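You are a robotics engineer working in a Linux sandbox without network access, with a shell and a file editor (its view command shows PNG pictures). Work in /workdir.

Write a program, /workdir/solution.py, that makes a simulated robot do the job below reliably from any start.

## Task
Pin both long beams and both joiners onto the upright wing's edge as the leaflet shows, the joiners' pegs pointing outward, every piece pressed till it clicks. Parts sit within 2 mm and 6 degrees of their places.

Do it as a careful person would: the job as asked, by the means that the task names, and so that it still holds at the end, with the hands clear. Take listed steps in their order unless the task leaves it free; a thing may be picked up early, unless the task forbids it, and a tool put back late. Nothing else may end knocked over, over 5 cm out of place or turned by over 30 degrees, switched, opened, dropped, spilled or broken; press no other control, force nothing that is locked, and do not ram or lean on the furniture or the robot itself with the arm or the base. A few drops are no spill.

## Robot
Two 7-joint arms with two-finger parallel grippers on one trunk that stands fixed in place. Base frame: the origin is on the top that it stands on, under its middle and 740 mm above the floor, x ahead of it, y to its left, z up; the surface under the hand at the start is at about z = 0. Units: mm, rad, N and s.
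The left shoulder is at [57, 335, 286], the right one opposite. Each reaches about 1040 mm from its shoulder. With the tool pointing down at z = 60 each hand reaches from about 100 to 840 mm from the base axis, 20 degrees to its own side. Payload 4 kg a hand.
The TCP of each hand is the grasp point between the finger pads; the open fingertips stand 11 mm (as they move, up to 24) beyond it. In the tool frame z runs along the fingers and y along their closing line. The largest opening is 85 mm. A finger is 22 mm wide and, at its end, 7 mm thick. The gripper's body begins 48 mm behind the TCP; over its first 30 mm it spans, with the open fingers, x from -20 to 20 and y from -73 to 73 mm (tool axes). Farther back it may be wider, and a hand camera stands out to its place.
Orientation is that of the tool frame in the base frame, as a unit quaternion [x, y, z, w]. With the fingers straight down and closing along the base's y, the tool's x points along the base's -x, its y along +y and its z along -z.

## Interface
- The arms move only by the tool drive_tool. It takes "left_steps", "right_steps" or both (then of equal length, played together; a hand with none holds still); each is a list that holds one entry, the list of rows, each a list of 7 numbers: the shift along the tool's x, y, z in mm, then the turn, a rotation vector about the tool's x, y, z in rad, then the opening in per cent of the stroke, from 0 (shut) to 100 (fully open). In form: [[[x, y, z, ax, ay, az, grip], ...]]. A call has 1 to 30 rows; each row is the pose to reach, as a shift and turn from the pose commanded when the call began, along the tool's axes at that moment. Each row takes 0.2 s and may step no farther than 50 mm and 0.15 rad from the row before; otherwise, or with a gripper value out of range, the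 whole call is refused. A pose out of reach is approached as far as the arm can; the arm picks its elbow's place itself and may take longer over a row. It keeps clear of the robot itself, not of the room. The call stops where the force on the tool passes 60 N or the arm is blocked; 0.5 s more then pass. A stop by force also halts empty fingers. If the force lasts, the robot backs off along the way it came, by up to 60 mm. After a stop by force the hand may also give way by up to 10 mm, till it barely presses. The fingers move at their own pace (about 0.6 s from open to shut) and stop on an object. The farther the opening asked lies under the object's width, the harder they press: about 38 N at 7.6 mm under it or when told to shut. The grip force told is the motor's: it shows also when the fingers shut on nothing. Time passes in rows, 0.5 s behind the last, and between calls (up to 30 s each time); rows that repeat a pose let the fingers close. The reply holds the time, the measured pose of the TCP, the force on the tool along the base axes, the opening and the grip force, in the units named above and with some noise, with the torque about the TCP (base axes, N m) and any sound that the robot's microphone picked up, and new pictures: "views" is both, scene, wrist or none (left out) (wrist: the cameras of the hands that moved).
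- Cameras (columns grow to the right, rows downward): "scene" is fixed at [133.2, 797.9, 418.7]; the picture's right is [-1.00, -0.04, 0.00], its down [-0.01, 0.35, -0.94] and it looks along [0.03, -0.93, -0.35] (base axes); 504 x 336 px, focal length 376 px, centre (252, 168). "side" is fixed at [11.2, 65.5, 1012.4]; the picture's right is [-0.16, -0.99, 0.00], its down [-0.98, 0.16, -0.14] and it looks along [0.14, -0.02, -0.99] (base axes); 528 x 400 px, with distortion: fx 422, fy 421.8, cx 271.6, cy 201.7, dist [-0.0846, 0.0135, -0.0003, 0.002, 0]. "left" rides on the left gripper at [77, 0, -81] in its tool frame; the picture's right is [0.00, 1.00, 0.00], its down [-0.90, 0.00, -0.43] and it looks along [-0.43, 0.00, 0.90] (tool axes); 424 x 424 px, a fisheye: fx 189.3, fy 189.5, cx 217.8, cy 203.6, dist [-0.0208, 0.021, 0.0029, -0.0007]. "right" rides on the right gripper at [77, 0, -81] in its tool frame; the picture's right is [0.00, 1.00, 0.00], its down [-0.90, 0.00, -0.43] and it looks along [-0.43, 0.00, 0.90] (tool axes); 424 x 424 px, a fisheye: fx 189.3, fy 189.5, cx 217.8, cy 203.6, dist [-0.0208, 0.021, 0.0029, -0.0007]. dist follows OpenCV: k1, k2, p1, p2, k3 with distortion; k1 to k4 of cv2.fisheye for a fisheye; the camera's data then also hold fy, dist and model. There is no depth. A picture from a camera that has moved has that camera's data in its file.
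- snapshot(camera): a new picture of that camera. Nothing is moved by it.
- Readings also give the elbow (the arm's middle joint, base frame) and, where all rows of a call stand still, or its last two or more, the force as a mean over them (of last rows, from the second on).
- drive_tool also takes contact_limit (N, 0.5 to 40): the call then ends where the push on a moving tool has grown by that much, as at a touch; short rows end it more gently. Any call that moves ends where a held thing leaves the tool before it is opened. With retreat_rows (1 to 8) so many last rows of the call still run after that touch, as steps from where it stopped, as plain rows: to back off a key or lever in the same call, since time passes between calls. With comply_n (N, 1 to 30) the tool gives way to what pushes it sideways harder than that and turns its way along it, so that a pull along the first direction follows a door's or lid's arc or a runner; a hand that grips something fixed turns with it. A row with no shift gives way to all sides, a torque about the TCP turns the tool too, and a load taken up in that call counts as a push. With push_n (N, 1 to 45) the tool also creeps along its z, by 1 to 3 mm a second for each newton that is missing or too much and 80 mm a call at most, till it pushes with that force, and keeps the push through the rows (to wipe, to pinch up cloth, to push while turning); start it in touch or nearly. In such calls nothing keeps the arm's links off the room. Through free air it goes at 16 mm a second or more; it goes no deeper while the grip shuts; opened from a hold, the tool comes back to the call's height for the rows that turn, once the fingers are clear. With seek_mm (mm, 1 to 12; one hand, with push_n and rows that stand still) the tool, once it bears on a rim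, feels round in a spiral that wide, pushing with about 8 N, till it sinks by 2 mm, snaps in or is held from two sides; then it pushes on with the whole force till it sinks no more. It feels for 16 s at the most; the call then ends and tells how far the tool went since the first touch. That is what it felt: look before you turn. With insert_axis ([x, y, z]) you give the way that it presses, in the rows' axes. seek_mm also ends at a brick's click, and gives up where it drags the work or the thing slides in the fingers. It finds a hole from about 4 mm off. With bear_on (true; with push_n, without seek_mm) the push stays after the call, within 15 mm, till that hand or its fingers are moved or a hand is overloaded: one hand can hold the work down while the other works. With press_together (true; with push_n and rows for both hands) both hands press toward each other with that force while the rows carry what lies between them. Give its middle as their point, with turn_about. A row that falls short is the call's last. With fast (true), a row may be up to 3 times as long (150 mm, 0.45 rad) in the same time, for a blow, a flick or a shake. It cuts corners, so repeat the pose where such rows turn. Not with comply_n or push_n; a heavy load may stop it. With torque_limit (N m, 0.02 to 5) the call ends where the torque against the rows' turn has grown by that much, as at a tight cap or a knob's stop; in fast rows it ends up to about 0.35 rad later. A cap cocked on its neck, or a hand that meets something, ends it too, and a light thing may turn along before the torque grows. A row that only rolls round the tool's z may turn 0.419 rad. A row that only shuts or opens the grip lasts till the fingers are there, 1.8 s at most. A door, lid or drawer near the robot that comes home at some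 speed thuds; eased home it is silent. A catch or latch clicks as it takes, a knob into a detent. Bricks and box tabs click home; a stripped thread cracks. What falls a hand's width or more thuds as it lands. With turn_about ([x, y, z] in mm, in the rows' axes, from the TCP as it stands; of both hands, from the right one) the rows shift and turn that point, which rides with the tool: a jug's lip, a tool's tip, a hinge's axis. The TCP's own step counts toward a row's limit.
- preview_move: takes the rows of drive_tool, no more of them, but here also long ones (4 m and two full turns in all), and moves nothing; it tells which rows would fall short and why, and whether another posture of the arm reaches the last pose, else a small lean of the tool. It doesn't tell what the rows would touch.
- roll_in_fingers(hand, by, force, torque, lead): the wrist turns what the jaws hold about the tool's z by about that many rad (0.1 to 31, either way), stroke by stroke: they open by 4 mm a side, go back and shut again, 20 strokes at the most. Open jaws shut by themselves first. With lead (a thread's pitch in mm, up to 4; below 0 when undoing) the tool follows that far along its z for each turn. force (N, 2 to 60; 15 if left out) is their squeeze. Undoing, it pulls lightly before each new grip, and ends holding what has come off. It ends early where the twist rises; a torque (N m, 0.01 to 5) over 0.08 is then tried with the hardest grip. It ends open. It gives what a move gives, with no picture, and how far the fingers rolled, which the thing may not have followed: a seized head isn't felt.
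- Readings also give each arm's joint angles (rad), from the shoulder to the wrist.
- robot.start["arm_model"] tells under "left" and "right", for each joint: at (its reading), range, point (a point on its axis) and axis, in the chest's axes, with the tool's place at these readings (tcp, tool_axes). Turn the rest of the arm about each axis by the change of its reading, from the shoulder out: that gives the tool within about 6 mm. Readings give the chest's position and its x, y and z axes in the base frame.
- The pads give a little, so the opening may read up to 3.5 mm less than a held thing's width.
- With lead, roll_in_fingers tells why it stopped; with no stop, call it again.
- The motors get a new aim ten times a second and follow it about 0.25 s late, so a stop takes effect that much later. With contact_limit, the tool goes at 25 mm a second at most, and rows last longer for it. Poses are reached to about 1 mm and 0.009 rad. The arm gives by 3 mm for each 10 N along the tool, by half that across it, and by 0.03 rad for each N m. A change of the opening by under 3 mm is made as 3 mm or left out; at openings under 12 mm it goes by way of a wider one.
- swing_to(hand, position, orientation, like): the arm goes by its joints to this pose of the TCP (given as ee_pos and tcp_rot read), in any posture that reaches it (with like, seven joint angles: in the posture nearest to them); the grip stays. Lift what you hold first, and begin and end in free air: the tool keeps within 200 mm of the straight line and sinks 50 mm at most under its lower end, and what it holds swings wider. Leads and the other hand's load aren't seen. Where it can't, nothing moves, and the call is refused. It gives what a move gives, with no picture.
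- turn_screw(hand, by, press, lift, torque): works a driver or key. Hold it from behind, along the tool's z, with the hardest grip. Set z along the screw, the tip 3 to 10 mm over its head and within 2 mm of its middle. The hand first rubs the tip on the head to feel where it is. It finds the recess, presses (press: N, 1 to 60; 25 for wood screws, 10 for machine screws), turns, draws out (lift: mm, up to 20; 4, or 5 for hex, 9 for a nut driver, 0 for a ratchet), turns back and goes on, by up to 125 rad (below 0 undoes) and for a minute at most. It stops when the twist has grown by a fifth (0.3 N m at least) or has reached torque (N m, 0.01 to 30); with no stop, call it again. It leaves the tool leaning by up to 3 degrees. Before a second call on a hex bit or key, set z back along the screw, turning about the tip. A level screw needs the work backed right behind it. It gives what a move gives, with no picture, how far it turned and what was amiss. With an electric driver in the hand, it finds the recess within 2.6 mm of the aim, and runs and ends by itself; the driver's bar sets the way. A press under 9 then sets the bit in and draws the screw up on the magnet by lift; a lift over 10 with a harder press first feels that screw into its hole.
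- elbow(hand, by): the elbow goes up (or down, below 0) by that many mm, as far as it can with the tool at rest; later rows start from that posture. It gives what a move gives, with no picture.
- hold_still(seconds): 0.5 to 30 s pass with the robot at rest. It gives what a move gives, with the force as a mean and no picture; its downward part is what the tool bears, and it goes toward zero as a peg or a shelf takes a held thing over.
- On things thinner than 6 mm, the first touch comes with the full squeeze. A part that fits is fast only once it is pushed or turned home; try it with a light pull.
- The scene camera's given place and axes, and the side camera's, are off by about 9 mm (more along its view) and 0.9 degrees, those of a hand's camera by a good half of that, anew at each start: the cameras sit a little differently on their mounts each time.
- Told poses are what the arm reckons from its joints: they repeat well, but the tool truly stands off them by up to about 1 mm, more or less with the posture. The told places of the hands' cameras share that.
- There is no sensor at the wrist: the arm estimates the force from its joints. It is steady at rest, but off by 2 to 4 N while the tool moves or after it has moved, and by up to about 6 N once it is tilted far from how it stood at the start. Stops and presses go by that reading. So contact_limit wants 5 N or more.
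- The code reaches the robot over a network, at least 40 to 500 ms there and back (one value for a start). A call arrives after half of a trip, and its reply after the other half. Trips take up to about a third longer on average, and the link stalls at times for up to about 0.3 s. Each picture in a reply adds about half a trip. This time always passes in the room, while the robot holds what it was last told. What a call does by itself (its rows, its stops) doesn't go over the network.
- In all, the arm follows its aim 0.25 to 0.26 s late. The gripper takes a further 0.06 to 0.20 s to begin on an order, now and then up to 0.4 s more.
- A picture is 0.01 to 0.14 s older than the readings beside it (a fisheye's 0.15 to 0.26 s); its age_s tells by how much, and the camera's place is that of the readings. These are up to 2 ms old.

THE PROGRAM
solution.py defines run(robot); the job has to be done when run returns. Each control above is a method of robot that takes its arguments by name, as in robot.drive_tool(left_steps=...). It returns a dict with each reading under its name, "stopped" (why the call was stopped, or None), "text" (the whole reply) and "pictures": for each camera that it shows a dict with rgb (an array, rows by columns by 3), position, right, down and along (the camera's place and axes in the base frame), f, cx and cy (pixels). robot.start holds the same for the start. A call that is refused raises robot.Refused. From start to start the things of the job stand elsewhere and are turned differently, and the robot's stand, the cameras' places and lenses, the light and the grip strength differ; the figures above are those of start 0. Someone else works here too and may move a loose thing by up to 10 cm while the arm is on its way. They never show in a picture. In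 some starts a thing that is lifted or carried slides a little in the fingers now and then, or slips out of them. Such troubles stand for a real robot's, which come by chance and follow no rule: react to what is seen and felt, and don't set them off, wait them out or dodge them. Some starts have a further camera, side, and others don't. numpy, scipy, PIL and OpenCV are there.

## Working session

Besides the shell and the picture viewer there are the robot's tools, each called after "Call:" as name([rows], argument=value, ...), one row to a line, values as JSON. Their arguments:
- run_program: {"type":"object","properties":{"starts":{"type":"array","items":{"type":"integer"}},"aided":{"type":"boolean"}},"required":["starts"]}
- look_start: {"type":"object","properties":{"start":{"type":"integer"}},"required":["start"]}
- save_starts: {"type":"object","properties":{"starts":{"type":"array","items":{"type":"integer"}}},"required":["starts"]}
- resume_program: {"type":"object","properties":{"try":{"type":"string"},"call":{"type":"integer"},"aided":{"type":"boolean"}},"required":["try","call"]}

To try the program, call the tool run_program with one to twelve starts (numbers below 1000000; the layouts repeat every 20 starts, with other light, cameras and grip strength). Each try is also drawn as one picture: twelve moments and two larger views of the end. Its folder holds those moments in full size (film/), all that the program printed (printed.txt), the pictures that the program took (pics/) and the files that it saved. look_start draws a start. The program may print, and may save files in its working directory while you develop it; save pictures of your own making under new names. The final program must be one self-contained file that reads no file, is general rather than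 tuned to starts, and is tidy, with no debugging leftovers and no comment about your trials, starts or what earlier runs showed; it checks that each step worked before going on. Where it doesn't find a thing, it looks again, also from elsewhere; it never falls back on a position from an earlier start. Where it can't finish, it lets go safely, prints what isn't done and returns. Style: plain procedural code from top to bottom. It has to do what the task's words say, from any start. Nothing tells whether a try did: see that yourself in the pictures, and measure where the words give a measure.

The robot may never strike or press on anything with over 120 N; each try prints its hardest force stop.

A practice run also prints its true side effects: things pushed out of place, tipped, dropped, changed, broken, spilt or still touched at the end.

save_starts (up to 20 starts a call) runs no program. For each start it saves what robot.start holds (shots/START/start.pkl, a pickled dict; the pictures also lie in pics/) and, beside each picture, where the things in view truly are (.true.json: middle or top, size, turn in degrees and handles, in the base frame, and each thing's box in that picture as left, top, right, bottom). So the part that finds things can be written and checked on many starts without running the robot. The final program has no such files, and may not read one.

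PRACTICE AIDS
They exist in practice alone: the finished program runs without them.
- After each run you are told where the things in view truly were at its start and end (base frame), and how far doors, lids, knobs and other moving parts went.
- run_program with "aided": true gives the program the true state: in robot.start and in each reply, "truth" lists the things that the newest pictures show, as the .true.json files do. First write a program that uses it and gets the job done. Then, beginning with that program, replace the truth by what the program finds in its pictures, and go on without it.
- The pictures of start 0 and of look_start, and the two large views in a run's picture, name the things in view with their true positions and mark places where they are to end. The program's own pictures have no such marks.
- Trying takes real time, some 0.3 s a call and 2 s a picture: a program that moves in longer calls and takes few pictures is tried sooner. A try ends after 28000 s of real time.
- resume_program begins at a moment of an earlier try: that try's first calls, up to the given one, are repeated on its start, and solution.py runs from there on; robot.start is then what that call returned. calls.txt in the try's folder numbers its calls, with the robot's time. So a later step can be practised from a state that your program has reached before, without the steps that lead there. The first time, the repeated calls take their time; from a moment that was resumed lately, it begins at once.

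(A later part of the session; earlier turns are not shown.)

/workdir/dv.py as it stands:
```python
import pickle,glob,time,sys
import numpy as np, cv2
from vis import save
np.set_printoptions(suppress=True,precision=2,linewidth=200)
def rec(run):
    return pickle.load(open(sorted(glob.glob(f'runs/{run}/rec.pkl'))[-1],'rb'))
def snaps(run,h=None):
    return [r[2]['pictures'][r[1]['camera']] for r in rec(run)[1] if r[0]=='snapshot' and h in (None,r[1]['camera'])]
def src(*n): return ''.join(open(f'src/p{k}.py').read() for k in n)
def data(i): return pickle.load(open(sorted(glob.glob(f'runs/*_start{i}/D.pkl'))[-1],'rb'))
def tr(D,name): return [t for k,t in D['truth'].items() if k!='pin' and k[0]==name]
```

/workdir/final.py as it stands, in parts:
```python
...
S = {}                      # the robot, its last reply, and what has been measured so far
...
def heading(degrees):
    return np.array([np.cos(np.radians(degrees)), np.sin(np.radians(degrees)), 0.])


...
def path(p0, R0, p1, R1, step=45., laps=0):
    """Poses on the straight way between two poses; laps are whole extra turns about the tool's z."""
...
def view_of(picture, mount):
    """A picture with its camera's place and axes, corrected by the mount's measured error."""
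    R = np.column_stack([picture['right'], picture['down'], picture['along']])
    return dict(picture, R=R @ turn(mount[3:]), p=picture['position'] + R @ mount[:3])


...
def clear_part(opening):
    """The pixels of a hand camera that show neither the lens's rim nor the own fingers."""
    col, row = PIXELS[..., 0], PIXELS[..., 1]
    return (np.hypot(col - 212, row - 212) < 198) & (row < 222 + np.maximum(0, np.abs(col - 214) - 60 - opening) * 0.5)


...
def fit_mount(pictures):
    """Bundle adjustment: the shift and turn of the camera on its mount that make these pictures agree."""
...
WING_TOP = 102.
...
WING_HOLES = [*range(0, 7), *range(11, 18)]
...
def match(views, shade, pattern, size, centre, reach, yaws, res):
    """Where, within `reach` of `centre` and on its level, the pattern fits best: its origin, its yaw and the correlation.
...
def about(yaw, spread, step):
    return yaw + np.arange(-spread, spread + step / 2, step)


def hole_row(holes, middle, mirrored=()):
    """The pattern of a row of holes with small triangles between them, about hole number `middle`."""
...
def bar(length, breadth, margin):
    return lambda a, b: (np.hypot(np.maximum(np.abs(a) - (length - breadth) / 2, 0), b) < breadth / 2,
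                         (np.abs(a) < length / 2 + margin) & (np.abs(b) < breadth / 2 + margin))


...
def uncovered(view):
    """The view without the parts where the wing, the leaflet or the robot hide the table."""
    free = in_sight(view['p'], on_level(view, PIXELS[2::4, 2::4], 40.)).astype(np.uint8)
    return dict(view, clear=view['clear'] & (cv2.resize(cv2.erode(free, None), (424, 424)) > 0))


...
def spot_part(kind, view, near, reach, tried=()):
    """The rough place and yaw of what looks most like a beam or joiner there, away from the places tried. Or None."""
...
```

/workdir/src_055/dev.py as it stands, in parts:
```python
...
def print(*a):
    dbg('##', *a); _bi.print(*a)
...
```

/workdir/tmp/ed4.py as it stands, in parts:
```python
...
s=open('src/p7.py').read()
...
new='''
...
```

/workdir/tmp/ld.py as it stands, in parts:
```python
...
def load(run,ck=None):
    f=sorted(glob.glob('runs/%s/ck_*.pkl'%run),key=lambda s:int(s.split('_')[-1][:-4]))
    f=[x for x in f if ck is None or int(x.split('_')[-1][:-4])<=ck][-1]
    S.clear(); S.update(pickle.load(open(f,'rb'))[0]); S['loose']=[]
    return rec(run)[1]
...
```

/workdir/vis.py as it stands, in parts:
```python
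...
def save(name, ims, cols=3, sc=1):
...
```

```bash
cd /workdir && cat src/p3.py
```

```text
# ---------------------------------------------------------------- finding things of known shape

WING_TOP = 102.
PITCH = 8.                  # from hole to hole, and the height of a beam or joiner
WING_HOLES = [*range(0, 7), *range(11, 18)]


def darkness(rgb):
    return -np.log(rgb.mean(-1) + 25)


def blueness(rgb):
    return np.log((rgb[..., 2] + 20) / (rgb[..., 0] + 20))


def coolness(rgb):
    return -np.log(rgb[..., 0] + 25)


def paleness(rgb):
    return 0.4 * np.log(rgb.min(-1) + 25)


def redness(rgb):
    return (rgb[..., 0] - rgb[..., 1]) / (rgb[..., 1].mean() + 30)


def greenness(rgb):
    return np.log((rgb[..., 1] + 20) / (rgb[..., 0] + 20))


def deep_red(rgb):
    return np.clip(-greenness(rgb), 0.2, 0.55)


def edginess(rgb):
    smooth = cv2.GaussianBlur(np.log(np.maximum(rgb, 0) + 25), (0, 0), 2.5)
    return np.sqrt(10 * np.linalg.norm(np.gradient(smooth, axis=(0, 1)), axis=(0, 3)))


def level_picture(views, centre, half, res):
    """The mean of the views as seen from above on the level of `centre`, and which of its pixels are seen."""
    x, y = (np.arange(-round(h / res), round(h / res) + 1) * res for h in half)
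    P = centre + np.stack(np.broadcast_arrays(x[:, None], y[None], 0.), -1)
    seen = np.array([resample(view, P, view['clear'].astype(np.float32)) > 0.99 for view in views])
    total = sum(resample(view, P) * s[..., None].astype(np.float32) for view, s in zip(views, seen))
    return (total / np.maximum(seen.sum(0), 1)[..., None]).astype(np.float32), seen.any(0)


def match(views, shade, pattern, size, centre, reach, yaws, res):
    """Where, within `reach` of `centre` and on its level, the pattern fits best: its origin, its yaw and the correlation.

    pattern(a, b), or each of several, gives the expected shade and its weight at a mm along and b mm across;
    `size` bounds a and b."""
    half = np.max([np.abs([heading(yaw)[:2], heading(yaw + 90)[:2]]).T @ size for yaw in yaws], 0)
    half, reach = np.ceil(half / res) * res, np.ceil(np.ones(2) * reach / res) * res
    rgb, seen = level_picture(views, centre, half + reach, res)
    image, seen = shade(rgb), seen.astype(np.float32)
    image = ((image - image.mean()) * seen).astype(np.float32)
    x, y = (np.arange(-round(h / res), round(h / res) + 1) * res for h in half)
    best = centre, yaws[0], -1.
    for yaw, draw in product(yaws, np.atleast_1d(pattern)):
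        c, s = heading(yaw)[:2]
        value, weight = (np.float32(m) for m in draw(x[:, None] * c + y * s, y * c - x[:, None] * s))
        value = cv2.GaussianBlur(value, (0, 0), max(0.7, 0.4 / res))
        value -= (value * weight).sum() / weight.sum()
        summed = lambda picture, power: cv2.matchTemplate(picture, weight * value ** power, cv2.TM_CCORR)
        count, mean = summed(seen, 0) + 1e-3, summed(image, 0)
        spread = np.maximum(summed(image ** 2, 0) - mean ** 2 / count, 0) + count * 0.03 ** 2
        score = (summed(image, 1) - mean * summed(seen, 1) / count) / np.sqrt(spread * (weight * value ** 2).sum())
        i, j = np.unravel_index(score.argmax(), score.shape)
        if score[i, j] > best[2]:
            best = centre + [i * res - reach[0], j * res - reach[1], 0], yaw, score[i, j]
    return best


def about(yaw, spread, step):
    return yaw + np.arange(-spread, spread + step / 2, step)


def hole_row(holes, middle, mirrored=()):
    """The pattern of a row of holes with small triangles between them, about hole number `middle`."""
    def pattern(a, b):
        k = a / PITCH + middle
        near, gap = np.round(k), np.floor(k)
        r = np.hypot((k - near) * PITCH, b)
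        side = np.where((gap % 2 == 0) != np.isin(gap, mirrored), b, -b)
        triangle = (side < 3.1) & (np.abs(k - gap - 0.5) * PITCH < (side - 1) * 0.65)
        triangle &= np.isin(gap, holes) & np.isin(gap + 1, holes)
        return 0.5 * (r < 2.4) + 0.25 * (r < 3.1) + triangle, np.isin(near, holes) & (np.abs(b) < 3.5)
    return pattern


def beam_top(a, b):
    beyond = np.hypot(np.maximum(np.abs(a) - 56, 0), b) > 3.7
    return np.where(beyond, 0.4, hole_row(range(15), 7)(a, b)[0]), (np.abs(a) < 72) & (np.abs(b) < 3.5)


BEAM_FACES = beam_top, lambda a, b: beam_top(a, -b)


def joiner_top(a, b):
    r = np.hypot(a, b)
    return (r > 2.3) & ((r < 3.8) | (a > 0) & (a < 12) & (np.abs(b) < 2.4)), (a > -6) & (a < 14.5) & (np.abs(b) < 6)


def joiner_side(a, b):
    return (np.abs(a) < 3.7) & (np.abs(b) < 4) | (a > 0) & (a < 12) & (np.abs(b) < 2.4), joiner_top(a, b)[1]


def joiner_end(a, b):
    size = np.maximum(np.abs(a), np.abs(b))
    return size < 3.9, size < 8


def peg_end(a, b):
    return (a < 0) & (np.abs(b) < 2.4), (a > -5) & (a < 3) & (np.abs(b) < 4.5)


def bar(length, breadth, margin):
    return lambda a, b: (np.hypot(np.maximum(np.abs(a) - (length - breadth) / 2, 0), b) < breadth / 2,
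                         (np.abs(a) < length / 2 + margin) & (np.abs(b) < breadth / 2 + margin))


def leaflet_foot(a, b):
    return (np.abs(a) < 210) & (b > 0), (np.abs(a) < 250) & (np.abs(b) < 20)


def tray_outline(a, b):
    beyond = np.maximum(np.abs(a) - 95, np.abs(b) - 75)
    return beyond < 0, np.abs(beyond) < 7


def rack_holes(a, b):
    holes = [(-51, -24), (-17, -24), (17, -24), (51, -24), (-25, 24), (25, 24)]
    return np.min([np.hypot(a - x, b - y) for x, y in holes], 0) < 2.5, (np.abs(np.abs(b) - 24) < 4.5) & (np.abs(a) < 60)


# ---------------------------------------------------------------- what stands on the table

def rim(length, breadth, thickness):
    """The blocks of a tray's rim, from its inner face outward."""
    t = thickness / 2
    return [block for s in (1, -1) for block in ((0, s * (breadth - 3 + t), length - 3 + 2 * t, t, 9), (s * (length - 3 + t), 0, t, breadth, 9))]


BLOCKS = {      # each block: its middle along and across the thing, half its length and breadth, its top
    'wing': [(4, 0, 116, 38, 8), (4, 0, 111.5, 23, 38), (4, 0, 92, 5, 119)],
    'pin tray': [(0, 0, 85, 60, 5), *rim(85, 60, 3), (0, 24, 62, 5, 19), (0, -24, 62, 5, 19)],
    'beam tray': [(0, 0, 95, 75, 4.5), *rim(95, 75, 3), (36, 22, 3, 36, 12), (-36, 22, 3, 36, 12), (35, -40, 7, 3, 12), (-35, -40, 7, 3, 12)]}
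TRAYS = {       # the shade that shows each, its pattern, the size and the level of that
    'pin tray': (darkness, rack_holes, (61, 29), 19.), 'beam tray': (greenness, tray_outline, (102, 82), 9.)}
COLUMNS = [(57, 335, 50), (57, -335, 50), (0, 0, 50)]       # the robot's own: x, y, radius


def local(place, P):
    """Points in the axes of a thing that stands at this place: along and across."""
    origin, yaw = place
    return (P - origin) @ heading(yaw), (P - origin) @ heading(yaw + 90)


def blocks(P, loose=True):
    """For each block of the things found so far: how far these points lie beside it, and its top."""
    for place, parts in [(S['place'][name], BLOCKS[name]) for name in BLOCKS if name in S['place']] + S['loose'] * loose:
        a, b = local(place, P)
        for a0, b0, length, breadth, top in parts:
            yield np.maximum(np.abs(a - a0) - length, np.abs(b - b0) - breadth), top


def clearance(P, loose=True):
    """How far each point is, sideways, from the nearest thing that rises above it."""
    z = P[..., 2]
    a, b = local(S['place']['leaflet'], P)
    gap = np.where(z < 0, -99, np.where(z < 280, np.maximum(np.abs(a) - 218, 0.46 * np.maximum(z, 6) - 0.87 * b - 4), 999))
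    gap = np.minimum(gap, WALL - P[..., 0])
    for x, y, radius in COLUMNS:
        gap = np.minimum(gap, np.hypot(P[..., 0] - x, P[..., 1] - y) - radius)
    for beside, top in blocks(P, loose):
        gap = np.where(z < top, np.minimum(gap, beside), gap)
    return gap


def ground(P):
    """The height of what lies under these points."""
    return np.max([top * (beside < 0) for beside, top in blocks(P, False)], 0)


def fence(P):
    """For a point within a tray, blocks that keep the fingers from reaching over its rim."""
    return [(S['place'][name], rim(*BLOCKS[name][0][2:4], 50)) for name in TRAYS
            if name in S['place'] and (np.abs(local(S['place'][name], P)) < np.array(BLOCKS[name][0][2:4]) - 3).all()]


def grain(P):
    """The yaw of the thing nearest to this point."""
    return min(S['place'].values(), key=lambda place: np.linalg.norm(place[0] - P))[1]


def in_sight(eye, P):
    """Whether nothing stands between the eye and each of these points."""
    return clearance(P[..., None, :] + np.geomspace(0.02, 1, 40)[:, None] * (eye - P)[..., None, :]).min(-1) > -0.5


def uncovered(view):
    """The view without the parts where the wing, the leaflet or the robot hide the table."""
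    free = in_sight(view['p'], on_level(view, PIXELS[2::4, 2::4], 40.)).astype(np.uint8)
    return dict(view, clear=view['clear'] & (cv2.resize(cv2.erode(free, None), (424, 424)) > 0))


# ---------------------------------------------------------------- moving among them

def finger_points(opening, shut):
    """Points around the ends of the fingers and the way that they sweep as they close to `shut`."""
    points = []
    for up, thickness in ((0, 7), (3.5, 9.2), (7, 11.5), (14, 12.5), (32, 13)):
        across = np.linspace(shut / 2, opening / 2 + thickness, 9 if up < 14 else 5)
        rim = [(x, y) for x in np.linspace(-11, 11, 9) for y in across[[0, -1]]] + [(x, y) for x in (-11, 11) for y in across[1:-1]]
        points += [(x, side * y, TIP - up) for x, y in rim for side in (1, -1)]
    return np.array(points)


def body_points(opening):
    """Points around the gripper's links, its body, the wrist and what stands out from that."""
    points = [(x, y, z) for z, half, share in ((-18, 28, 0.5), (-34, 40, 0.4), (-48, 51, 0.3), (-60, 62, 0.15), (-75, 58, 0.15))
              for x in (-19, 0, 19) for y in np.linspace(-1, 1, 11) * (half + share * opening)]
    for z, radius in ((-75, 40), (-105, 40), (-140, 42), (-180, 45), (-230, 50), (-290, 58), (-340, 58)):
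        points += [radius * heading(a) + UP * z for a in range(0, 360, 20)]
    points += [CAMERA + (x, y, z) for x in (-20, 0, 20) for y in (-18, 0, 18) for z in (-25, 18)]
    points += [(x, y * half, z) for x, half, z in ((-56, 19, -78), (-56, 19, -118), (90, 45, -130)) for y in (-1, 0, 1)]
    return np.array(points, float)


def is_free(points, p, R, margin):
    return clearance(p + points @ R.T - UP * margin).min() > margin


def hand_points(hand, opening=None):
    """The outline of a hand with what it holds."""
    opening = max(width(hand), opening or 0)
    return np.r_[finger_points(opening, 0)[::3], body_points(opening), S['load'][hand] if holds(hand) else NO_LOAD]


def go(hand, p, R, opening=None, detours=2):
    """Up, across and down to a pose, as high as the things in between make it needful. Tells whether it arrived."""
    level_elbow(hand)
    (p0, R0), points = S['aim'][hand], hand_points(hand, opening)
    for height in (0, 65, 110, 152, 190, 260, 350):
        a, b = (np.r_[at[:2], max(at[2], height)] for at in (p0, p))
        least, poses = way(hand, a, R0, b, R, [(p, R)])
        if all(is_free(points, at, axes, 5) for at, axes in [(a, R0)] + poses):
            break
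    else:                   # turns the hand where there is more room, and comes in from there
        vias = sorted(p + 60 * UP + [90 * heading(a) for a in range(0, 360, 30)], key=lambda via: -clearance(via + points @ R.T).min())
        return bool(detours) and is_free(points, p, R, 5) and go(hand, vias[0], R, opening, detours - 1) and go(hand, p, R, opening, 0)
    if detours and least < 0.02 and posture(hand, p, R) is not None:
        dbg('reseat', round(least, 2), joints(hand).round(1), posture(hand, p, R).round(1), holds(hand))
        return reseat(hand, p, R, points) and go(hand, p, R, opening, 0)
    if a[2] > p0[2] and not move(hand, a):
        return False
    return travel(hand, b, R, opening, poses) and (b[2] == p[2] or travel(hand, p, R))


def reseat(hand, p, R, points):
    """Swings toward a pose to which the straight way would end at a joint's stop or with the elbow down."""
    p0, R0 = S['aim'][hand]
    for height in (90, 150, 210):
        a, b = (np.r_[at[:2], max(at[2], height)] for at in (p0, p))
        start, goal = inverse(hand, a, R0, joints(hand)), posture(hand, b, R)
        if start is not None and goal is not None and np.abs(goal - start)[:3].max() < 1.6:
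            if all(is_free(points, *forward(hand, q)[:2], 25) for q in np.linspace(start, goal, 24)):
                dbg('low swing', height)
                if move(hand, a) and swing(hand, goal):
                    return True
                break
    rise(hand)
    return swing(hand, np.r_[READY[:6], posture(hand, p, R)[6]])


def rise(hand):
    """Takes the hand upright to where it is clear of everything on the table."""
    (p, R), hub = S['aim'][hand], forward(hand, READY)[0]
    move(hand, np.r_[p[:2], max(p[2], 120)])
    for place in (p, (p + hub) / 2, hub):
        if go(hand, np.r_[place[:2], 360], facing(azimuth(R[:, 0])), detours=0):
            break


def look_at(hand, target, offset, pitch=0., side=None, opening=None):
    """A view of the target from `offset` (toward the camera's side, aside, up), with the hand turned as there is room."""
    side = azimuth(S['aim'][hand][1][:, 0]) if side is None else side
    points, tries = hand_points(hand, opening), 0
    for higher in (0, 30, 70):
        for turned in side + np.array(sorted(range(-165, 181, 15), key=abs)):
            R = facing(turned, pitch)
            eye = target + offset[0] * heading(turned) + offset[1] * heading(turned + 90) + (offset[2] + higher) * UP
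            p = eye - R @ S['eye'][hand]
            if tries < 4 and is_free(points, p, R, 6) and posture(hand, p, R) is not None:
                tries += 1
                if go(hand, p, R, opening):
                    return look(hand)
    return None


def overviews(hand, first, opening=None):
    """Views from above: at the places given first, then all over the table, the nearest first."""
    rest = [np.array([x, y, 0.]) for x, reach in ((150, 170), (330, 340)) for y in range(-reach, reach + 1, 170)]
    rest += [np.array([260., y, 0]) for y in (-420, 420)]
    for place in first + sorted(rest, key=lambda place: np.linalg.norm(place - first[0])):
        view = look_at(hand, place * [1, 1, 0], (0, 0, 230), side=azimuth(place - S['arm'][hand]['point'][1]), opening=opening)
        if view is not None:
            yield view


def step_aside(hand):
    """Takes the hand out of the other one's way."""
    if np.abs(joints(hand) - PARK).max() > 0.3:
        rise(hand)
        if not swing(hand, PARK):
            raise Trouble('the %s arm cannot get out of the way' % hand)


def call(hand):
    """Makes this the hand that works over the table."""
    step_aside(HANDS[hand == 'left'])
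    if np.abs(joints(hand) - PARK).max() < 0.3 and not swing(hand, READY + [0, 0, 0, 0, 0, 0, 1.5 if hand == 'left' else -1.5]):
        raise Trouble('the %s arm cannot get to the work' % hand)
```

```bash
cd /workdir && python - <<'E'
import json,glob,os
fs=sorted(glob.glob('runs/055_start1004/pics/*_left.json'),key=lambda f:int(os.path.basename(f).split('_')[0]))
for f in fs[-130:]:
    j=json.load(open(f)); print(os.path.basename(f).split('_')[0],[round(x) for x in j['position']],end=' | ')
E
echo; sed -n 1,3p runs/055_start1004/calls.txt; tail -2 runs/055_start1004/calls.txt; cat src/p8.py
```

```text
1644 [219, 87, 234] | 1647 [334, 173, 233] | 1650 [153, 165, 234] | 1655 [331, 344, 234] | 1658 [264, 423, 234] | 1770 [256, 64, 260] | 1773 [256, 145, 260] | 1776 [286, -159, 234] | 1779 [285, -109, 234] | 1782 [345, -78, 234] | 1785 [336, -169, 234] | 1788 [156, -170, 233] | 1791 [335, 2, 234] | 1794 [337, -340, 233] | 1797 [156, 0, 234] | 1800 [216, 68, 164] | 1805 [236, 59, 165] | 1810 [220, 68, 169] | 1814 [210, 95, 139] | 1818 [219, 86, 234] | 1821 [334, 173, 233] | 1824 [153, 165, 233] | 1829 [331, 344, 234] | 1832 [264, 422, 234] | 1963 [255, 65, 260] | 1966 [256, 145, 260] | 1969 [284, -160, 233] | 1972 [286, -110, 234] | 1975 [345, -80, 234] | 1978 [335, -169, 234] | 1981 [156, -170, 234] | 1984 [335, 2, 234] | 1987 [335, -339, 234] | 1990 [156, 0, 233] | 1993 [205, 36, 165] | 1996 [242, 58, 165] | 1999 [217, 44, 168] | 2003 [208, 68, 138] | 2006 [218, 44, 234] | 2009 [334, 173, 234] | 2012 [155, 165, 234] | 2018 [231, 116, 169] | 2021 [256, 80, 169] | 2026 [240, 136, 169] | 2029 [278, 115, 168] | 2032 [241, 97, 234] | 2035 [332, 345, 234] | 2041 [264, 423, 234] | 2134 [255, 65, 260] | 2137 [256, 144, 260] | 2140 [286, -159, 233] | 2143 [286, -110, 234] | 2146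 [346, -78, 234] | 2149 [336, -169, 234] | 2152 [156, -170, 234] | 2155 [335, 2, 234] | 2158 [337, -339, 234] | 2162 [156, 0, 233] | 2165 [216, 68, 164] | 2170 [236, 59, 165] | 2175 [220, 69, 169] | 2179 [209, 96, 138] | 2182 [219, 87, 234] | 2185 [334, 173, 234] | 2188 [154, 165, 233] | 2193 [331, 344, 234] | 2196 [265, 423, 234] | 2295 [255, 65, 260] | 2298 [255, 145, 260] | 2301 [287, -160, 233] | 2304 [285, -109, 233] | 2307 [346, -78, 233] | 2310 [336, -168, 233] | 2313 [156, -170, 233] | 2316 [335, 2, 234] | 2319 [336, -339, 233] | 2323 [156, 0, 234] | 2326 [206, 36, 165] | 2329 [242, 58, 165] | 2332 [220, 63, 169] | 2336 [212, 95, 139] | 2339 [219, 45, 234] | 2342 [334, 173, 234] | 2345 [153, 165, 234] | 2350 [230, 117, 169] | 2353 [255, 81, 169] | 2356 [239, 96, 233] | 2359 [331, 343, 234] | 2365 [266, 423, 234] | 2473 [255, 65, 259] | 2476 [256, 144, 259] | 2479 [286, -160, 234] | 2482 [286, -109, 234] | 2485 [346, -78, 234] | 2488 [335, -169, 234] | 2491 [156, -171, 233] | 2494 [335, 3, 234] | 2497 [336, -340, 233] | 2500 [157, 0, 234] | 2504 [215, 69, 165] | 2509 [236, 60, 165] | 2514 [224, 70, 169] | 2518 [209, 99, 139] | 2521 [219, 87, 234] | 2524 [334, 174, 234] | 2527 [154, 165, 234] | 2532 [331, 344, 234] | 2535 [265, 422, 233] | 2641 [255, 64, 260] | 2644 [255, 144, 260] | 2647 [286, -160, 234] | 2650 [286, -109, 234] | 2653 [346, -79, 234] | 2656 [336, -169, 234] | 2659 [157, -170, 234] | 2662 [335, 2, 234] | 2665 [336, -339, 234] | 2668 [156, 0, 233] | 2671 [206, 36, 165] | 2674 [242, 58, 165] | 2677 [217, 43, 169] | 2681 [212, 72, 139] | 2684 [220, 44, 234] | 2687 [334, 173, 234] | 2690 [154, 165, 234] | 2696 [229, 84, 169] | 2701 [256, 80, 169] | 2704 [240, 95, 234] | 2707 [331, 344, 233] | 2710 [264, 423, 233] | 
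1 1.3 s drive_tool
2 2.8 s drive_tool
3 10.5 s swing_to
2716 10154.7 s drive_tool
2717 10160.3 s swing_to


# ---------------------------------------------------------------- the job

LEAFLET = [     # each piece: its name, its kind, its hole counted from the wing's left end, the beams under it
    ('the left long pin', 'long', 0, 0),
    ('the right long pin', 'long', 17, 0),
    ('the short pin left of the notch', 'short', 6, 0),
    ('the short pin right of the notch', 'short', 11, 0),
    ('the lower beam', 'beam', 7, 0),
    ('the right joiner', 'joiner', 17, 0),
    ('the left short pin in the lower beam', 'short', 3, 1),
    ('the right short pin in the lower beam', 'short', 14, 1),
    ('the upper beam', 'beam', 10, 1),
    ('the left joiner', 'joiner', 0, 1)]
SETTERS = {'long': set_pin, 'short': set_pin, 'beam': set_beam, 'joiner': set_joiner}


def get_ready():
    """Measures both hand cameras and finds the wing."""
    for hand in HANDS:
        move(hand, np.r_[pose(hand)[0][:2], 400])
    if not (swing('right', PARK) and swing('left', READY + [0, 0, 0, 0, 0, 0, 1.5])):
        raise Trouble('the arms cannot get ready')
    find_wing(calibrate('left'))
    call('right')
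    find_tray('beam tray', [uncovered(view) for view in calibrate('right')], (200, 500))


def empty_hands(kind):
    """Lays a part of this kind down if a hand still holds one."""
    S['loose'] = []
    if holds('left') and holds('right'):
        set_fingers('left', 14)
    for hand in filter(holds, HANDS):
        call(hand)
        lay_down(hand, 'right' if kind in STANDS_OUT else 'left', 35 * (kind in STANDS_OUT and hand == 'left'))


def fit(kind, k, level):
    """Sets one piece, beginning anew when something goes wrong, until it has clicked."""
    clicks = S['clicks']
    for S['attempt'] in range(10):
        try:
            empty_hands(kind)
            SETTERS[kind](kind, k, level)
            reason = Trouble('a part does not click')
        except (Trouble, S['robot'].Refused) as trouble:
            reason = trouble
            dbg('TROUBLE', trouble)
        if S['clicks'] > clicks:
            return ease_off(30)
    raise reason


def run(robot):
    begin(robot)
    try:
        get_ready()
        for piece in LEAFLET:
            ck('===== %s' % piece[0])
            fit(*piece[1:])
            S['done'].append(piece)
        print('All ten pieces have clicked home.')
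    except (Trouble, robot.Refused) as trouble:
        print('Stopped, since %s. Not done: %s.' % (trouble, ', '.join(piece[0] for piece in LEAFLET[len(S['done']):])))
    try:
        if 'wing' in S['place']:
            empty_hands(LEAFLET[min(len(S['done']), 9)][1])
            for hand in HANDS:
                step_aside(hand)
    except (Trouble, robot.Refused) as trouble:
        print('The hands are not clear, since %s.' % trouble)
```

```bash
cd /workdir && python - <<'E'
from PIL import Image
d='runs/055_start1004/pics/'
names=['2662_left','2650_left','2668_left','2644_left','2671_left','2641_left']
im=Image.new('RGB',(3*636,2*636))
for i,n in enumerate(names):
    im.paste(Image.open(d+n+'.png').resize((636,636),Image.LANCZOS),((i%3)*636,(i//3)*636))
im.save('tmp/m.png')
E
cat tmp/ld.py; ls tmp | head -100
```

```text
import sys; sys.path.insert(0,'.')
from dv import *
import pickle, time, glob
exec(src(0,1,2,3,4,5,6,7))
def dbg(*a): pass
def truth(*a): return []
def load(run,ck=None):
    f=sorted(glob.glob('runs/%s/ck_*.pkl'%run),key=lambda s:int(s.split('_')[-1][:-4]))
    f=[x for x in f if ck is None or int(x.split('_')[-1][:-4])<=ck][-1]
    S.clear(); S.update(pickle.load(open(f,'rb'))[0]); S['loose']=[]
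    return rec(run)[1]
def vw(r,n):
    while r[n-1][0]!='snapshot': n-=1
    h=r[n-1][1]['camera']; pic=r[n-1][2]['pictures'][h]; rep=r[n-2][2]
    p=np.array(rep[h+'_ee_pos']); R=Rotation.from_quat(rep[h+'_tcp_rot']).as_matrix()
    v=view_of(dict(pic,position=p+R@CAMERA,clear=clear_part(rep[h+'_gripper_width']),tool=(p,R)),S['mount'][h]); v['truth']=r[n-1][2].get('truth',[]); v['n']=n
    return v
a.png
a1.png
b.png
c.png
d1.py
ds.py
ds2.py
e.py
e1.py
ed.py
ed10.py
ed11.py
ed12.py
ed13.py
ed4.py
ed5.py
ed6.py
ed7.py
ed8.py
ed9.py
elb.py
elb2.py
f1.py
f1.txt
f2.txt
fe.pkl
fe.py
fe2.py
fe3.pkl
fe3.py
feas.py
fits.pkl
g.py
g1.py
g2.py
g3.py
g4.py
g5.py
g6.py
gs.py
hj.py
hj2.py
hj3.py
hold.py
jv.py
jy.py
ld.py
m.png
m1.txt
m2.txt
meet.py
mv.py
o.txt
p4_old.py
parts.pkl
pins.pkl
pl.pkl
pv.py
resume.txt
rp
st.py
st2.py
sw.py
t.py
t2.py
t3.py
t_c.py
t_d.py
t_e.py
t_edge.py
t_end.py
t_f.py
t_g.py
t_h.py
t_m.py
tray.pkl
trk.py
v.py
v2.py
w.py
w0.py
z.py
```

View /workdir/tmp/m.png

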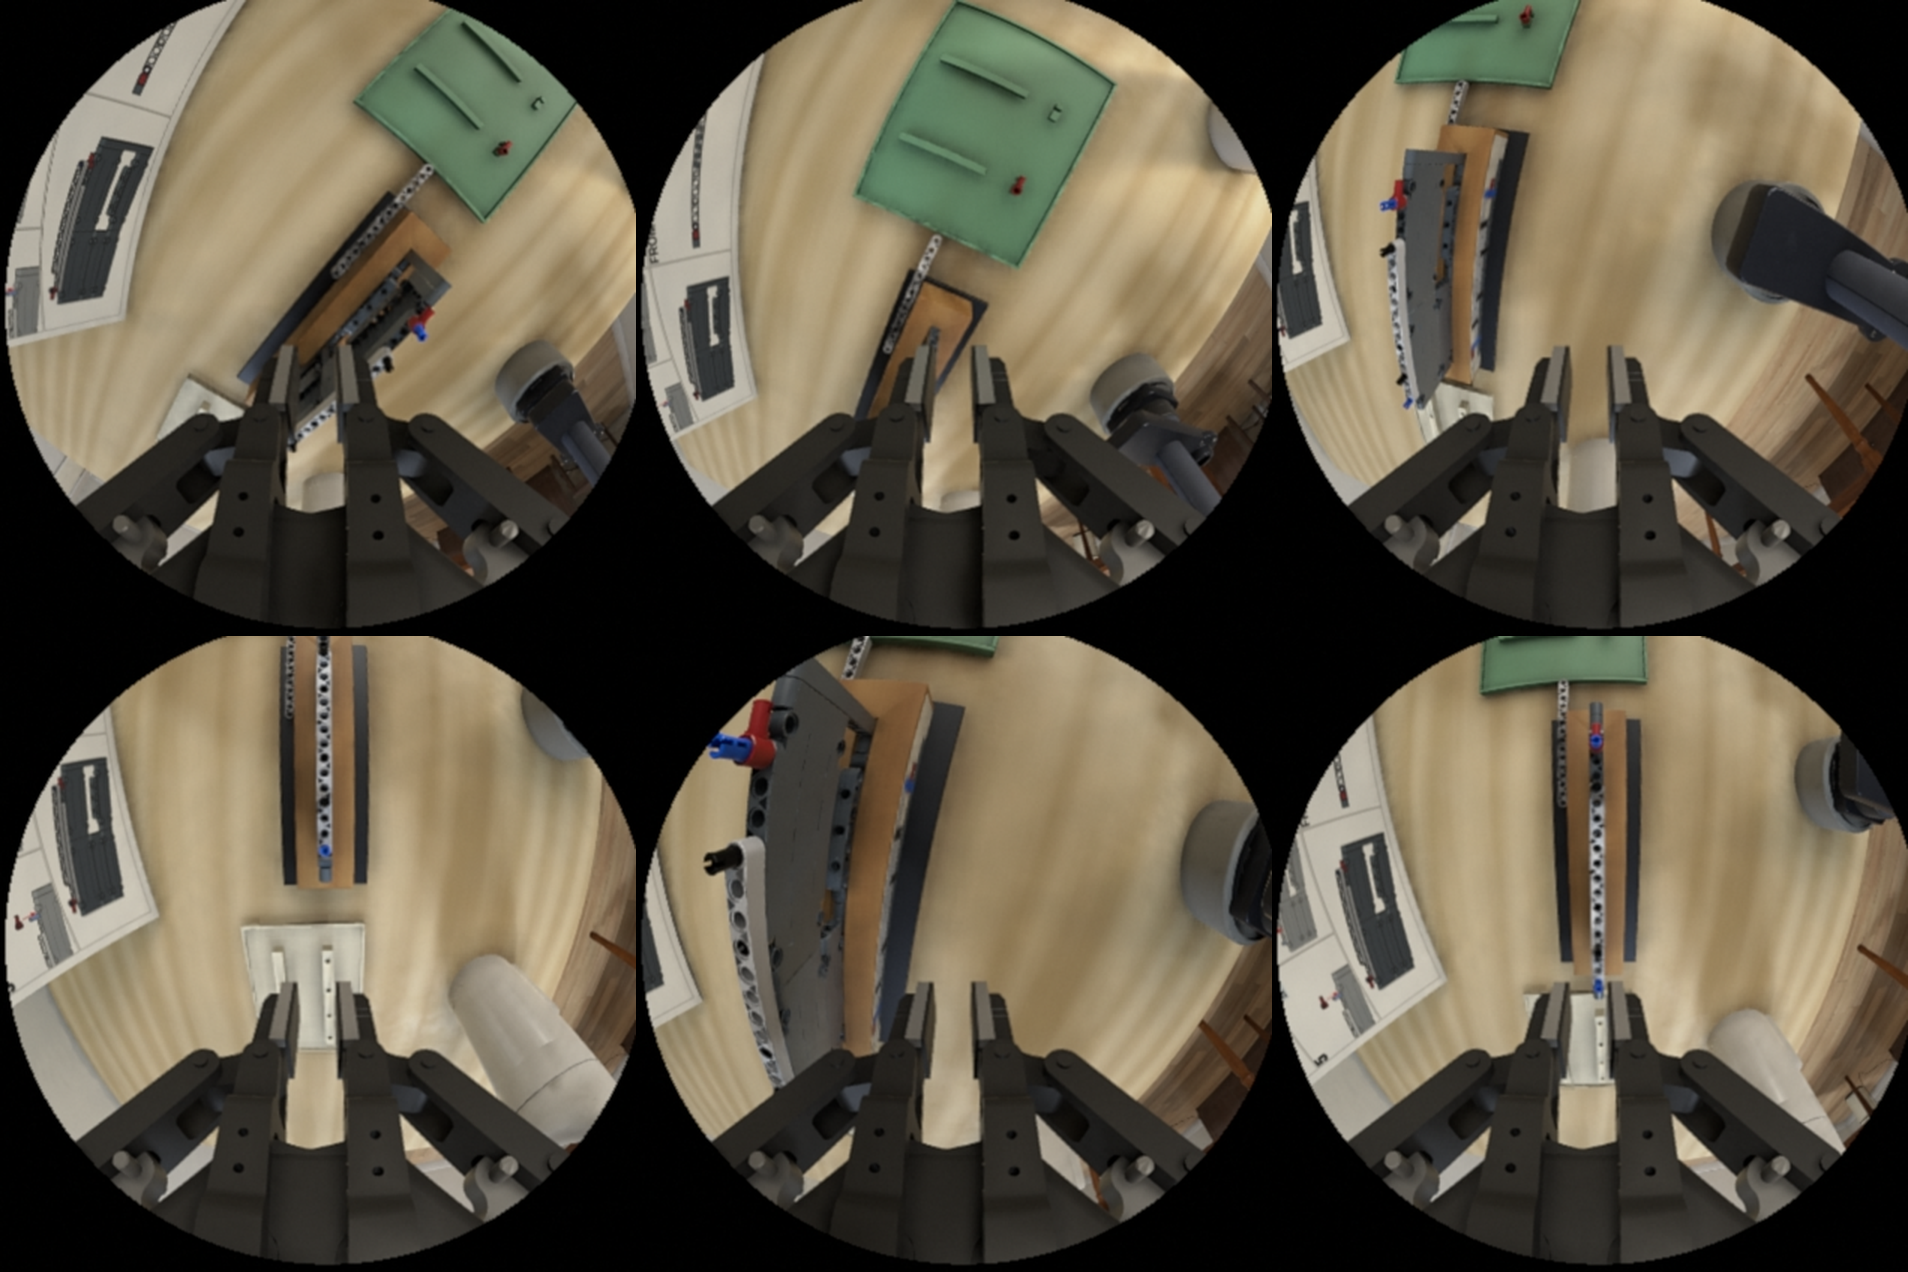

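```bash
cd /workdir && cat dv.py | head -40; cat src/p2.py | head -120; grep -n "def find_tray" -A25 src/p4.py src/p3.py | head -60
```

```text
import pickle,glob,time,sys
import numpy as np, cv2
from vis import save
np.set_printoptions(suppress=True,precision=2,linewidth=200)
def rec(run):
    return pickle.load(open(sorted(glob.glob(f'runs/{run}/rec.pkl'))[-1],'rb'))
def snaps(run,h=None):
    return [r[2]['pictures'][r[1]['camera']] for r in rec(run)[1] if r[0]=='snapshot' and h in (None,r[1]['camera'])]
def src(*n): return ''.join(open(f'src/p{k}.py').read() for k in n)
def data(i): return pickle.load(open(sorted(glob.glob(f'runs/*_start{i}/D.pkl'))[-1],'rb'))
def tr(D,name): return [t for k,t in D['truth'].items() if k!='pin' and k[0]==name]
# ---------------------------------------------------------------- cameras

CAMERA = np.array([77., 0., -81.5])     # a hand's camera in its tool frame
PIXELS = np.dstack(np.meshgrid(np.arange(424), np.arange(424)))


def view_of(picture, mount):
    """A picture with its camera's place and axes, corrected by the mount's measured error."""
    R = np.column_stack([picture['right'], picture['down'], picture['along']])
    return dict(picture, R=R @ turn(mount[3:]), p=picture['position'] + R @ mount[:3])


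def wait(seconds):
    note(S['robot'].hold_still(seconds=seconds))


def look(hand):
    """A picture from the hand's camera once the arm has settled, placed by the tool's own reading."""
    wait(1.)
    p, R = pose(hand)
    reply = S['robot'].snapshot(camera=hand)
    dbg_truth(reply)
    picture = dict(reply['pictures'][hand], position=p + R @ CAMERA, clear=clear_part(width(hand)), tool=(p, R))
    return view_of(picture, S['mount'][hand])


def seen_from(view, origin, axes):
    """The view in other axes."""
    return dict(view, p=axes.T @ (view['p'] - origin), R=axes.T @ view['R'])


def project(view, P):
    d = (P - view['p']) @ view['R']
    r = np.hypot(d[..., 0], d[..., 1]) + 1e-9
    t = np.arctan2(r, d[..., 2])
    scale = t * np.polyval([*view['dist'][::-1], 1], t * t) / r
    return d[..., :2] * scale[..., None] * [view['f'], view['fy']] + [view['cx'], view['cy']]


def rays(view, pixels):
    u = (np.asarray(pixels, float) - [view['cx'], view['cy']]) / [view['f'], view['fy']]
    r = np.linalg.norm(u, axis=-1, keepdims=True) + 1e-9
    table = np.linspace(0, 1.5, 600)
    t = np.interp(r, table * np.polyval([*view['dist'][::-1], 1], table * table), table)
    return np.concatenate([u / r * np.sin(t), np.cos(t)], -1) @ view['R'].T


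def on_level(view, pixels, z):
    d = rays(view, pixels)
    return view['p'] + d * (z - view['p'][2]) / np.minimum(d[..., 2:], -1e-3)


def clear_part(opening):
    """The pixels of a hand camera that show neither the lens's rim nor the own fingers."""
    col, row = PIXELS[..., 0], PIXELS[..., 1]
    return (np.hypot(col - 212, row - 212) < 198) & (row < 222 + np.maximum(0, np.abs(col - 214) - 60 - opening) * 0.5)


def resample(view, P, image=None):
    q = project(view, P).astype(np.float32)
    return cv2.remap(view['rgb'] if image is None else image, q[..., 0], q[..., 1], cv2.INTER_CUBIC if image is None else cv2.INTER_LINEAR)


def track(first, other, corners):
    """Where the corners of the first view lie in the other one; NaN where they are lost."""
    rough = lambda pixels: first['p'] + 300 * rays(first, pixels)
    grey = lambda rgb: cv2.cvtColor(rgb, cv2.COLOR_RGB2GRAY).astype(np.float32)
    flat = lambda g: np.clip(128 + 150 * (g - cv2.GaussianBlur(g, (0, 0), 6)) / (cv2.GaussianBlur(g, (0, 0), 6) + 30), 0, 255).astype(np.uint8)
    a, b = flat(grey(first['rgb'])), flat(grey(resample(other, rough(PIXELS))))
    options = dict(winSize=(11, 11), maxLevel=2, criteria=(3, 40, 0.005))
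    there, found, _ = cv2.calcOpticalFlowPyrLK(a, b, corners, None, **options)
    back, refound, _ = cv2.calcOpticalFlowPyrLK(b, a, there, None, **options)
    pixels = project(other, rough(there))
    col, row = np.clip(np.round(pixels), 0, 423).astype(int).T
    good = (found & refound).ravel().astype(bool) & (np.linalg.norm(back - corners, axis=1) < 0.2) & clear_part(85)[row, col]
    for i in np.flatnonzero(good):
        patches = [cv2.getRectSubPix(image, (11, 11), tuple(map(float, at[i]))) for image, at in ((a, corners), (b, there))]
        good[i] = cv2.matchTemplate(*patches, cv2.TM_CCOEFF_NORMED)[0, 0] > 0.9
    pixels[~good] = np.nan
    return pixels


def fit_mount(pictures):
    """Bundle adjustment: the shift and turn of the camera on its mount that make these pictures agree."""
    views = [view_of(picture, np.zeros(6)) for picture in pictures]
    pixels, owner = [], []
    for i, first in enumerate(views):
        grey = cv2.cvtColor(first['rgb'], cv2.COLOR_RGB2GRAY)
        corners = cv2.goodFeaturesToTrack(grey, 200, 0.005, 6, mask=clear_part(85).astype(np.uint8), blockSize=5)[:, 0]
        pixels.append([np.nan * corners if other is first else track(first, other, corners) for other in views])
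        owner.append(np.c_[np.full(len(corners), i), rays(first, corners) @ first['R']])
    pixels, owner = np.concatenate(pixels, 1), np.concatenate(owner)
    seen, anchor, ray = ~np.isnan(pixels[..., 0]), owner[:, 0].astype(int), owner[:, 1:]
    pixels = np.nan_to_num(pixels)

    def misses(mount, nearness):
        fitted = [view_of(picture, mount) for picture in pictures]
        p, R = (np.array([view[key] for view in fitted])[anchor] for key in 'pR')
        points = p + np.einsum('nij,nj->ni', R, ray) * 300 / nearness[:, None]
        return np.array([project(view, points) for view in fitted]) - pixels

    mount, nearness = np.zeros(6), np.ones(len(ray))
    size = np.array([5, 5, 5, .008, .008, .008])
    for scale in np.geomspace(10, 0.3, 25):
        miss = misses(mount, nearness)
        w = seen / (1 + (miss ** 2).sum(2) / scale ** 2) ** 2
        J = np.stack([(misses(mount + d, nearness) - miss) * 1e3 for d in np.diag(size * 1e-3)], -1)
        K = (misses(mount, nearness + 1e-4) - miss) * 1e4
        KK = np.einsum('vn,vnk,vnk->n', w, K, K) + 0.1
        KJ, Km = np.einsum('vn,vnk,vnki->ni', w, K, J), np.einsum('vn,vnk,vnk->n', w, K, miss)
        A = np.einsum('vn,vnki,vnkj->ij', w, J, J) - (KJ / KK[:, None]).T @ KJ + np.eye(6)
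        b = np.einsum('vn,vnki,vnk->i', w, J, miss) - KJ.T @ (Km / KK) + mount / size
        step = -np.linalg.solve(A, b)
        mount, nearness = mount + step * size, np.clip(nearness - (Km + KJ @ step) / KK, 0.03, 6)
    return mount


def calibrate(hand):
    """Measures how the hand's camera sits on its mount. Gives the views taken on the way."""
    sign = 1 if hand == 'left' else -1
```

```bash
cd /workdir && grep -n "def find_tray" -A22 src/p*.py | cut -d- -f3- ; grep -n "def find_wing" -A40 src/p*.py | cut -d- -f3-; sed -n 119,140p src/p2.py; cat src/p0.py | tail -30
```

```text
src/p5.py:25:def find_tray(name, views, reach=130):
    """Finds a tray in these views, near its last place or else within reach of the first camera."""
    shade, pattern, size, level = TRAYS[name]
    score = 0.
    if name in S['place']:
        middle, yaw = S['place'][name]
        middle, yaw, score = match(views, shade, pattern, size, middle, 8, about(yaw, 4, 0.5), 0.5)
    if score < 0.7:
        yaws = about(S['place']['wing'][1], 180 if name == 'pin tray' else 60, 3)
        middle, yaw, score = match(views, shade, pattern, size, np.r_[views[0]['p'][:2], level], reach, yaws, size[1] / 29)
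    if score > 0.6:
        S['place'][name] = match(views, shade, pattern, size, middle, 3, about(yaw, 2, 0.2), size[1] / 145)[:2]
    dbg(name, S['place'].get(name), round(score, 2), truth(name, 0))


def check_tray(hand, near):
    """Looks again where the tray beside this point stands, since a finger may have shifted it."""
    for name in TRAYS:
        if name in S['place'] and np.linalg.norm(S['place'][name][0] - near) < 150:
            find_tray(name, [look_at(hand, S['place'][name][0], (0, 0, 160), opening=12) or look(hand)])


def footprint(kind, middle, axis):
src/p5.py:5:def find_wing(views):
    """Finds the leaflet and the wing, the latter roughly in these views and then closely."""
    foot, yaw, _ = match(views, blueness, leaflet_foot, (250, 20), np.array([430, 0, 6.]), (130, 260), about(-90, 45, 1.5), 3.)
    S['place']['leaflet'] = match(views, blueness, leaflet_foot, (250, 20), foot, 8, about(yaw, 2.5, 0.25), 1.)[:2]
    for attempt in range(3):
        middle, yaw, _ = match(views, blueness, bar(183, 9, 10), (102, 15), np.array([240, 0, WING_TOP]), (150, 250), about(-90, 45, 2), 1.5)
        S['place']['wing'] = middle - 4 * heading(yaw), yaw
        close = [look_at('left', middle + along * heading(yaw), (0, 0, 115), side=yaw) for along in (-48, 40)]
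        close = [view for view in close if view]
        if close:
            middle, yaw, score = match(close, darkness, hole_row(WING_HOLES, 8.5, range(7)), (73, 4), S['place']['wing'][0], (8, 12), about(yaw, 3, 0.25), 0.25)
            dbg('wing', middle, yaw, score)
            if score > 0.5:
                S['place']['wing'] = middle, yaw
                return
        del S['place']['wing']
        views = [view for view, _ in zip(overviews('left', [np.array([250., 100 * attempt - 50, 0])]), range(4))]
    raise Trouble('the wing is not to be found')


def find_tray(name, views, reach=130):
    """Finds a tray in these views, near its last place or else within reach of the first camera."""
    shade, pattern, size, level = TRAYS[name]
    score = 0.
    if name in S['place']:
        middle, yaw = S['place'][name]
        middle, yaw, score = match(views, shade, pattern, size, middle, 8, about(yaw, 4, 0.5), 0.5)
    if score < 0.7:
        yaws = about(S['place']['wing'][1], 180 if name == 'pin tray' else 60, 3)
        middle, yaw, score = match(views, shade, pattern, size, np.r_[views[0]['p'][:2], level], reach, yaws, size[1] / 29)
    if score > 0.6:
        S['place'][name] = match(views, shade, pattern, size, middle, 3, about(yaw, 2, 0.2), size[1] / 145)[:2]
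    dbg(name, S['place'].get(name), round(score, 2), truth(name, 0))


def check_tray(hand, near):
    """Looks again where the tray beside this point stands, since a finger may have shifted it."""
    for name in TRAYS:
        if name in S['place'] and np.linalg.norm(S['place'][name][0] - near) < 150:
            find_tray(name, [look_at(hand, S['place'][name][0], (0, 0, 160), opening=12) or look(hand)])

    """Measures how the hand's camera sits on its mount. Gives the views taken on the way."""
    sign = 1 if hand == 'left' else -1
    pictures = []
    for side, pitch, roll, offset in ((-90, 0, 0, (20, -25, 0)), (-90, 20, 15, (-15, 10, 15)), (-40, 25, -15, (25, 20, 10)),
                                      (0, 0, 0, (0, 0, -10)), (0, -15, 20, (-25, -30, 0)), (40, 25, 10, (20, 35, 15)),
                                      (90, 20, -15, (-20, 15, 10)), (90, 0, 0, (25, -20, 0))):
        R = facing(sign * (side - 60), pitch, sign * roll)
        travel(hand, (np.array([245., -50, 260]) + offset) * [1, sign, 1] - R @ CAMERA, R, 85)
        pictures.append(look(hand))
    S['mount'][hand] = fit_mount(pictures)
    views = [view_of(picture, S['mount'][hand]) for picture in pictures]
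    S['eye'][hand] = seen_from(views[-1], *views[-1]['tool'])['p']
    return views


"""Pins two beams and two joiners onto the upright wing's edge.

The right hand gathers the pins and passes each to the left hand, which holds it along its fingers.
The left hand sets all the parts. Everything is measured with the two hand cameras.
"""
from itertools import islice, product

import cv2
import numpy as np
from scipy.optimize import least_squares
from scipy.spatial.transform import Rotation
from scipy.special import expit

UP = np.array([0., 0., 1.])
TIP = 24.3                  # the nearly shut fingertips stand this far beyond the TCP
WALL = 670.                 # the hands stay on this side of it, in x
HANDS = ('left', 'right')
PARK = np.array([-0.8, 0.1, 0., 1.6, 0., 1.44, 0.])     # joint angles of an arm that waits
READY = np.array([0.7, 0.2, 0., 1.6, 0., 1.34, 0.])     # and of one that is about to work
NO_LOAD = np.zeros((0, 3))

S = {}                      # the robot, its last reply, and what has been measured so far


class Trouble(Exception):
    """A step cannot be done."""
```

```bash
cd /workdir && cat > tmp/ld2.py <<'E'
import sys; sys.path.insert(0,'.')
from dv import *
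import json,os
from PIL import Image
exec(src(0,1,2,3,4,5,6,7))
def dbg(*a): print('   ',*a)
def truth(*a): return []
def pics(run,h):
    return sorted(int(os.path.basename(f).split('_')[0]) for f in glob.glob('runs/%s/pics/*_%s.json'%(run,h)))
def pic(run,n,h='left',op=16):
    b='runs/%s/pics/%03d_%s'%(run,n,h)
    j=json.load(open(b+'.json')); j={k:(np.array(v) if isinstance(v,list) else v) for k,v in j.items()}
    return dict(j,rgb=np.array(Image.open(b+'.png').convert('RGB')),clear=clear_part(op))
def setup(run):
    S.clear(); S.update(place={},loose=[],mount={},upturned=False,flip=0)
    n=pics(run,'left')[1:9]
    P=[pic(run,k,op=85) for k in n]
    m=S['mount']['left']=fit_mount(P)
    views=[view_of(p,m) for p in P]
    foot, yaw, _ = match(views, blueness, leaflet_foot, (250, 20), np.array([430, 0, 6.]), (130, 260), about(-90, 45, 1.5), 3.)
    S['place']['leaflet'] = match(views, blueness, leaflet_foot, (250, 20), foot, 8, about(yaw, 2.5, 0.25), 1.)[:2]
    middle, yaw, _ = match(views, blueness, bar(183, 9, 10), (102, 15), np.array([240, 0, WING_TOP]), (150, 250), about(-90, 45, 2), 1.5)
    close=[view_of(pic(run,k,op=85),m) for k in pics(run,'left')[9:11]]
    S['place']['wing']=match(close, darkness, hole_row(WING_HOLES, 8.5, range(7)), (73, 4), middle-4*heading(yaw), (8, 12), about(yaw, 3, 0.25), 0.25)[:2]
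    print(m,S['place'])
def V(run,n,h='left'): return view_of(pic(run,n,h),S['mount'][h])
E
cat > tmp/b1.py <<'E'
exec(open('tmp/ld2.py').read())
run='055_start1004'
setup(run)
for n in (2647,2650,2653,2656,2659,2662,2668):
    v=V(run,n); print(n,v['p'].round())
    print(spot_part('beam',v,v['p'],130))
v=uncovered(V(run,2662))
im=v['rgb'].copy(); im[~v['clear']]//=3
Image.fromarray(im).resize((848,848)).save('tmp/m.png')
pickle.dump(dict(S),open('tmp/S1004.pkl','wb'))
E
python tmp/b1.py
```

```text
[ 4.94 -0.38  3.31  0.    0.    0.01] {'leaflet': (array([465.,  24.,   6.]), np.float64(-79.25)), 'wing': (array([251.07,  93.75, 102.  ]), np.float64(-89.75))}
2647 [ 281. -161.  231.]
    beam tray (array([ 280.66, -160.72,    9.  ]), np.float64(-89.95)) 0.97 []
    fits up [0.27, 0.32, 0.27, 0.26, 0.26] 5
    rough [ 284.2 -250.7   12.5] -1.5 -0.3
    fits side [0.38, 0.35, 0.39, 0.35, 0.33] 5
    rough [ 270.2 -258.7    8. ] -180.0 -0.31
None
2650 [ 281. -110.  231.]
    beam tray (array([ 280.66, -160.72,    9.  ]), np.float64(-90.05)) 0.85 []
    fits up [0.28, 0.31, 0.28, 0.27, 0.26] 5
    rough [ 210.4 -152.3   12.5] -91.5 -0.31
    fits side [0.43, 0.44, 0.44, 0.48, 0.4] 5
    rough [278.4 -58.3  16. ] -91.5 -0.22
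None
2653 [342. -81. 231.]
    fits up [0.32, 0.33, 0.31, 0.36, 0.33] 5
    rough [ 213.6 -205.7   16. ] -91.5 -0.26
    fits side [0.46, 0.46, 0.45, 0.5, 0.45] 5
    rough [279.6  -5.7  16. ] -91.5 -0.2
None
2656 [ 331. -170.  231.]
    beam tray (array([ 281.16, -160.72,    9.  ]), np.float64(-90.05)) 0.88 []
    fits up [0.31, 0.31, 0.32, 0.3, 0.31] 5
    rough [ 209.8 -135.1    8. ] -91.5 -0.3
    fits side [0.41, 0.42, 0.45, 0.45, 0.39] 5
    rough [ 207.8 -149.1   16. ] -90.0 -0.25
None
2659 [ 152. -170.  231.]
    fits up [0.29, 0.33, 0.29, 0.29, 0.26] 5
    rough [ 276.6 -250.9   12.5] -1.5 -0.29
    fits side [0.32, 0.34, 0.38, 0.33, 0.28] 5
    rough [ 267.6 -258.9    8. ] -180.0 -0.32
None
2662 [331.   0. 231.]
    fits up [0.35, 0.39, 0.36, 0.43, 0.34] 5
    rough [278.9 -20.9  16. ] -91.5 -0.19
    fits side [0.5, 0.47, 0.47, 0.53, 0.48] 5
    rough [278.9  -5.9  16. ] -91.5 -0.17
None
2668 [151.  -0. 230.]
    fits up [0.37, 0.39, 0.37, 0.41, 0.27] 5
    rough [278.9 -29.4  16. ] -91.5 -0.21
    fits side [0.61, 0.62, 0.62, 0.62, 0.64] 5
    rough [222.9  83.6  46. ] -90.0 -0.06
(array([222.86,  83.61,  46.  ]), np.float64(-90.0))
```

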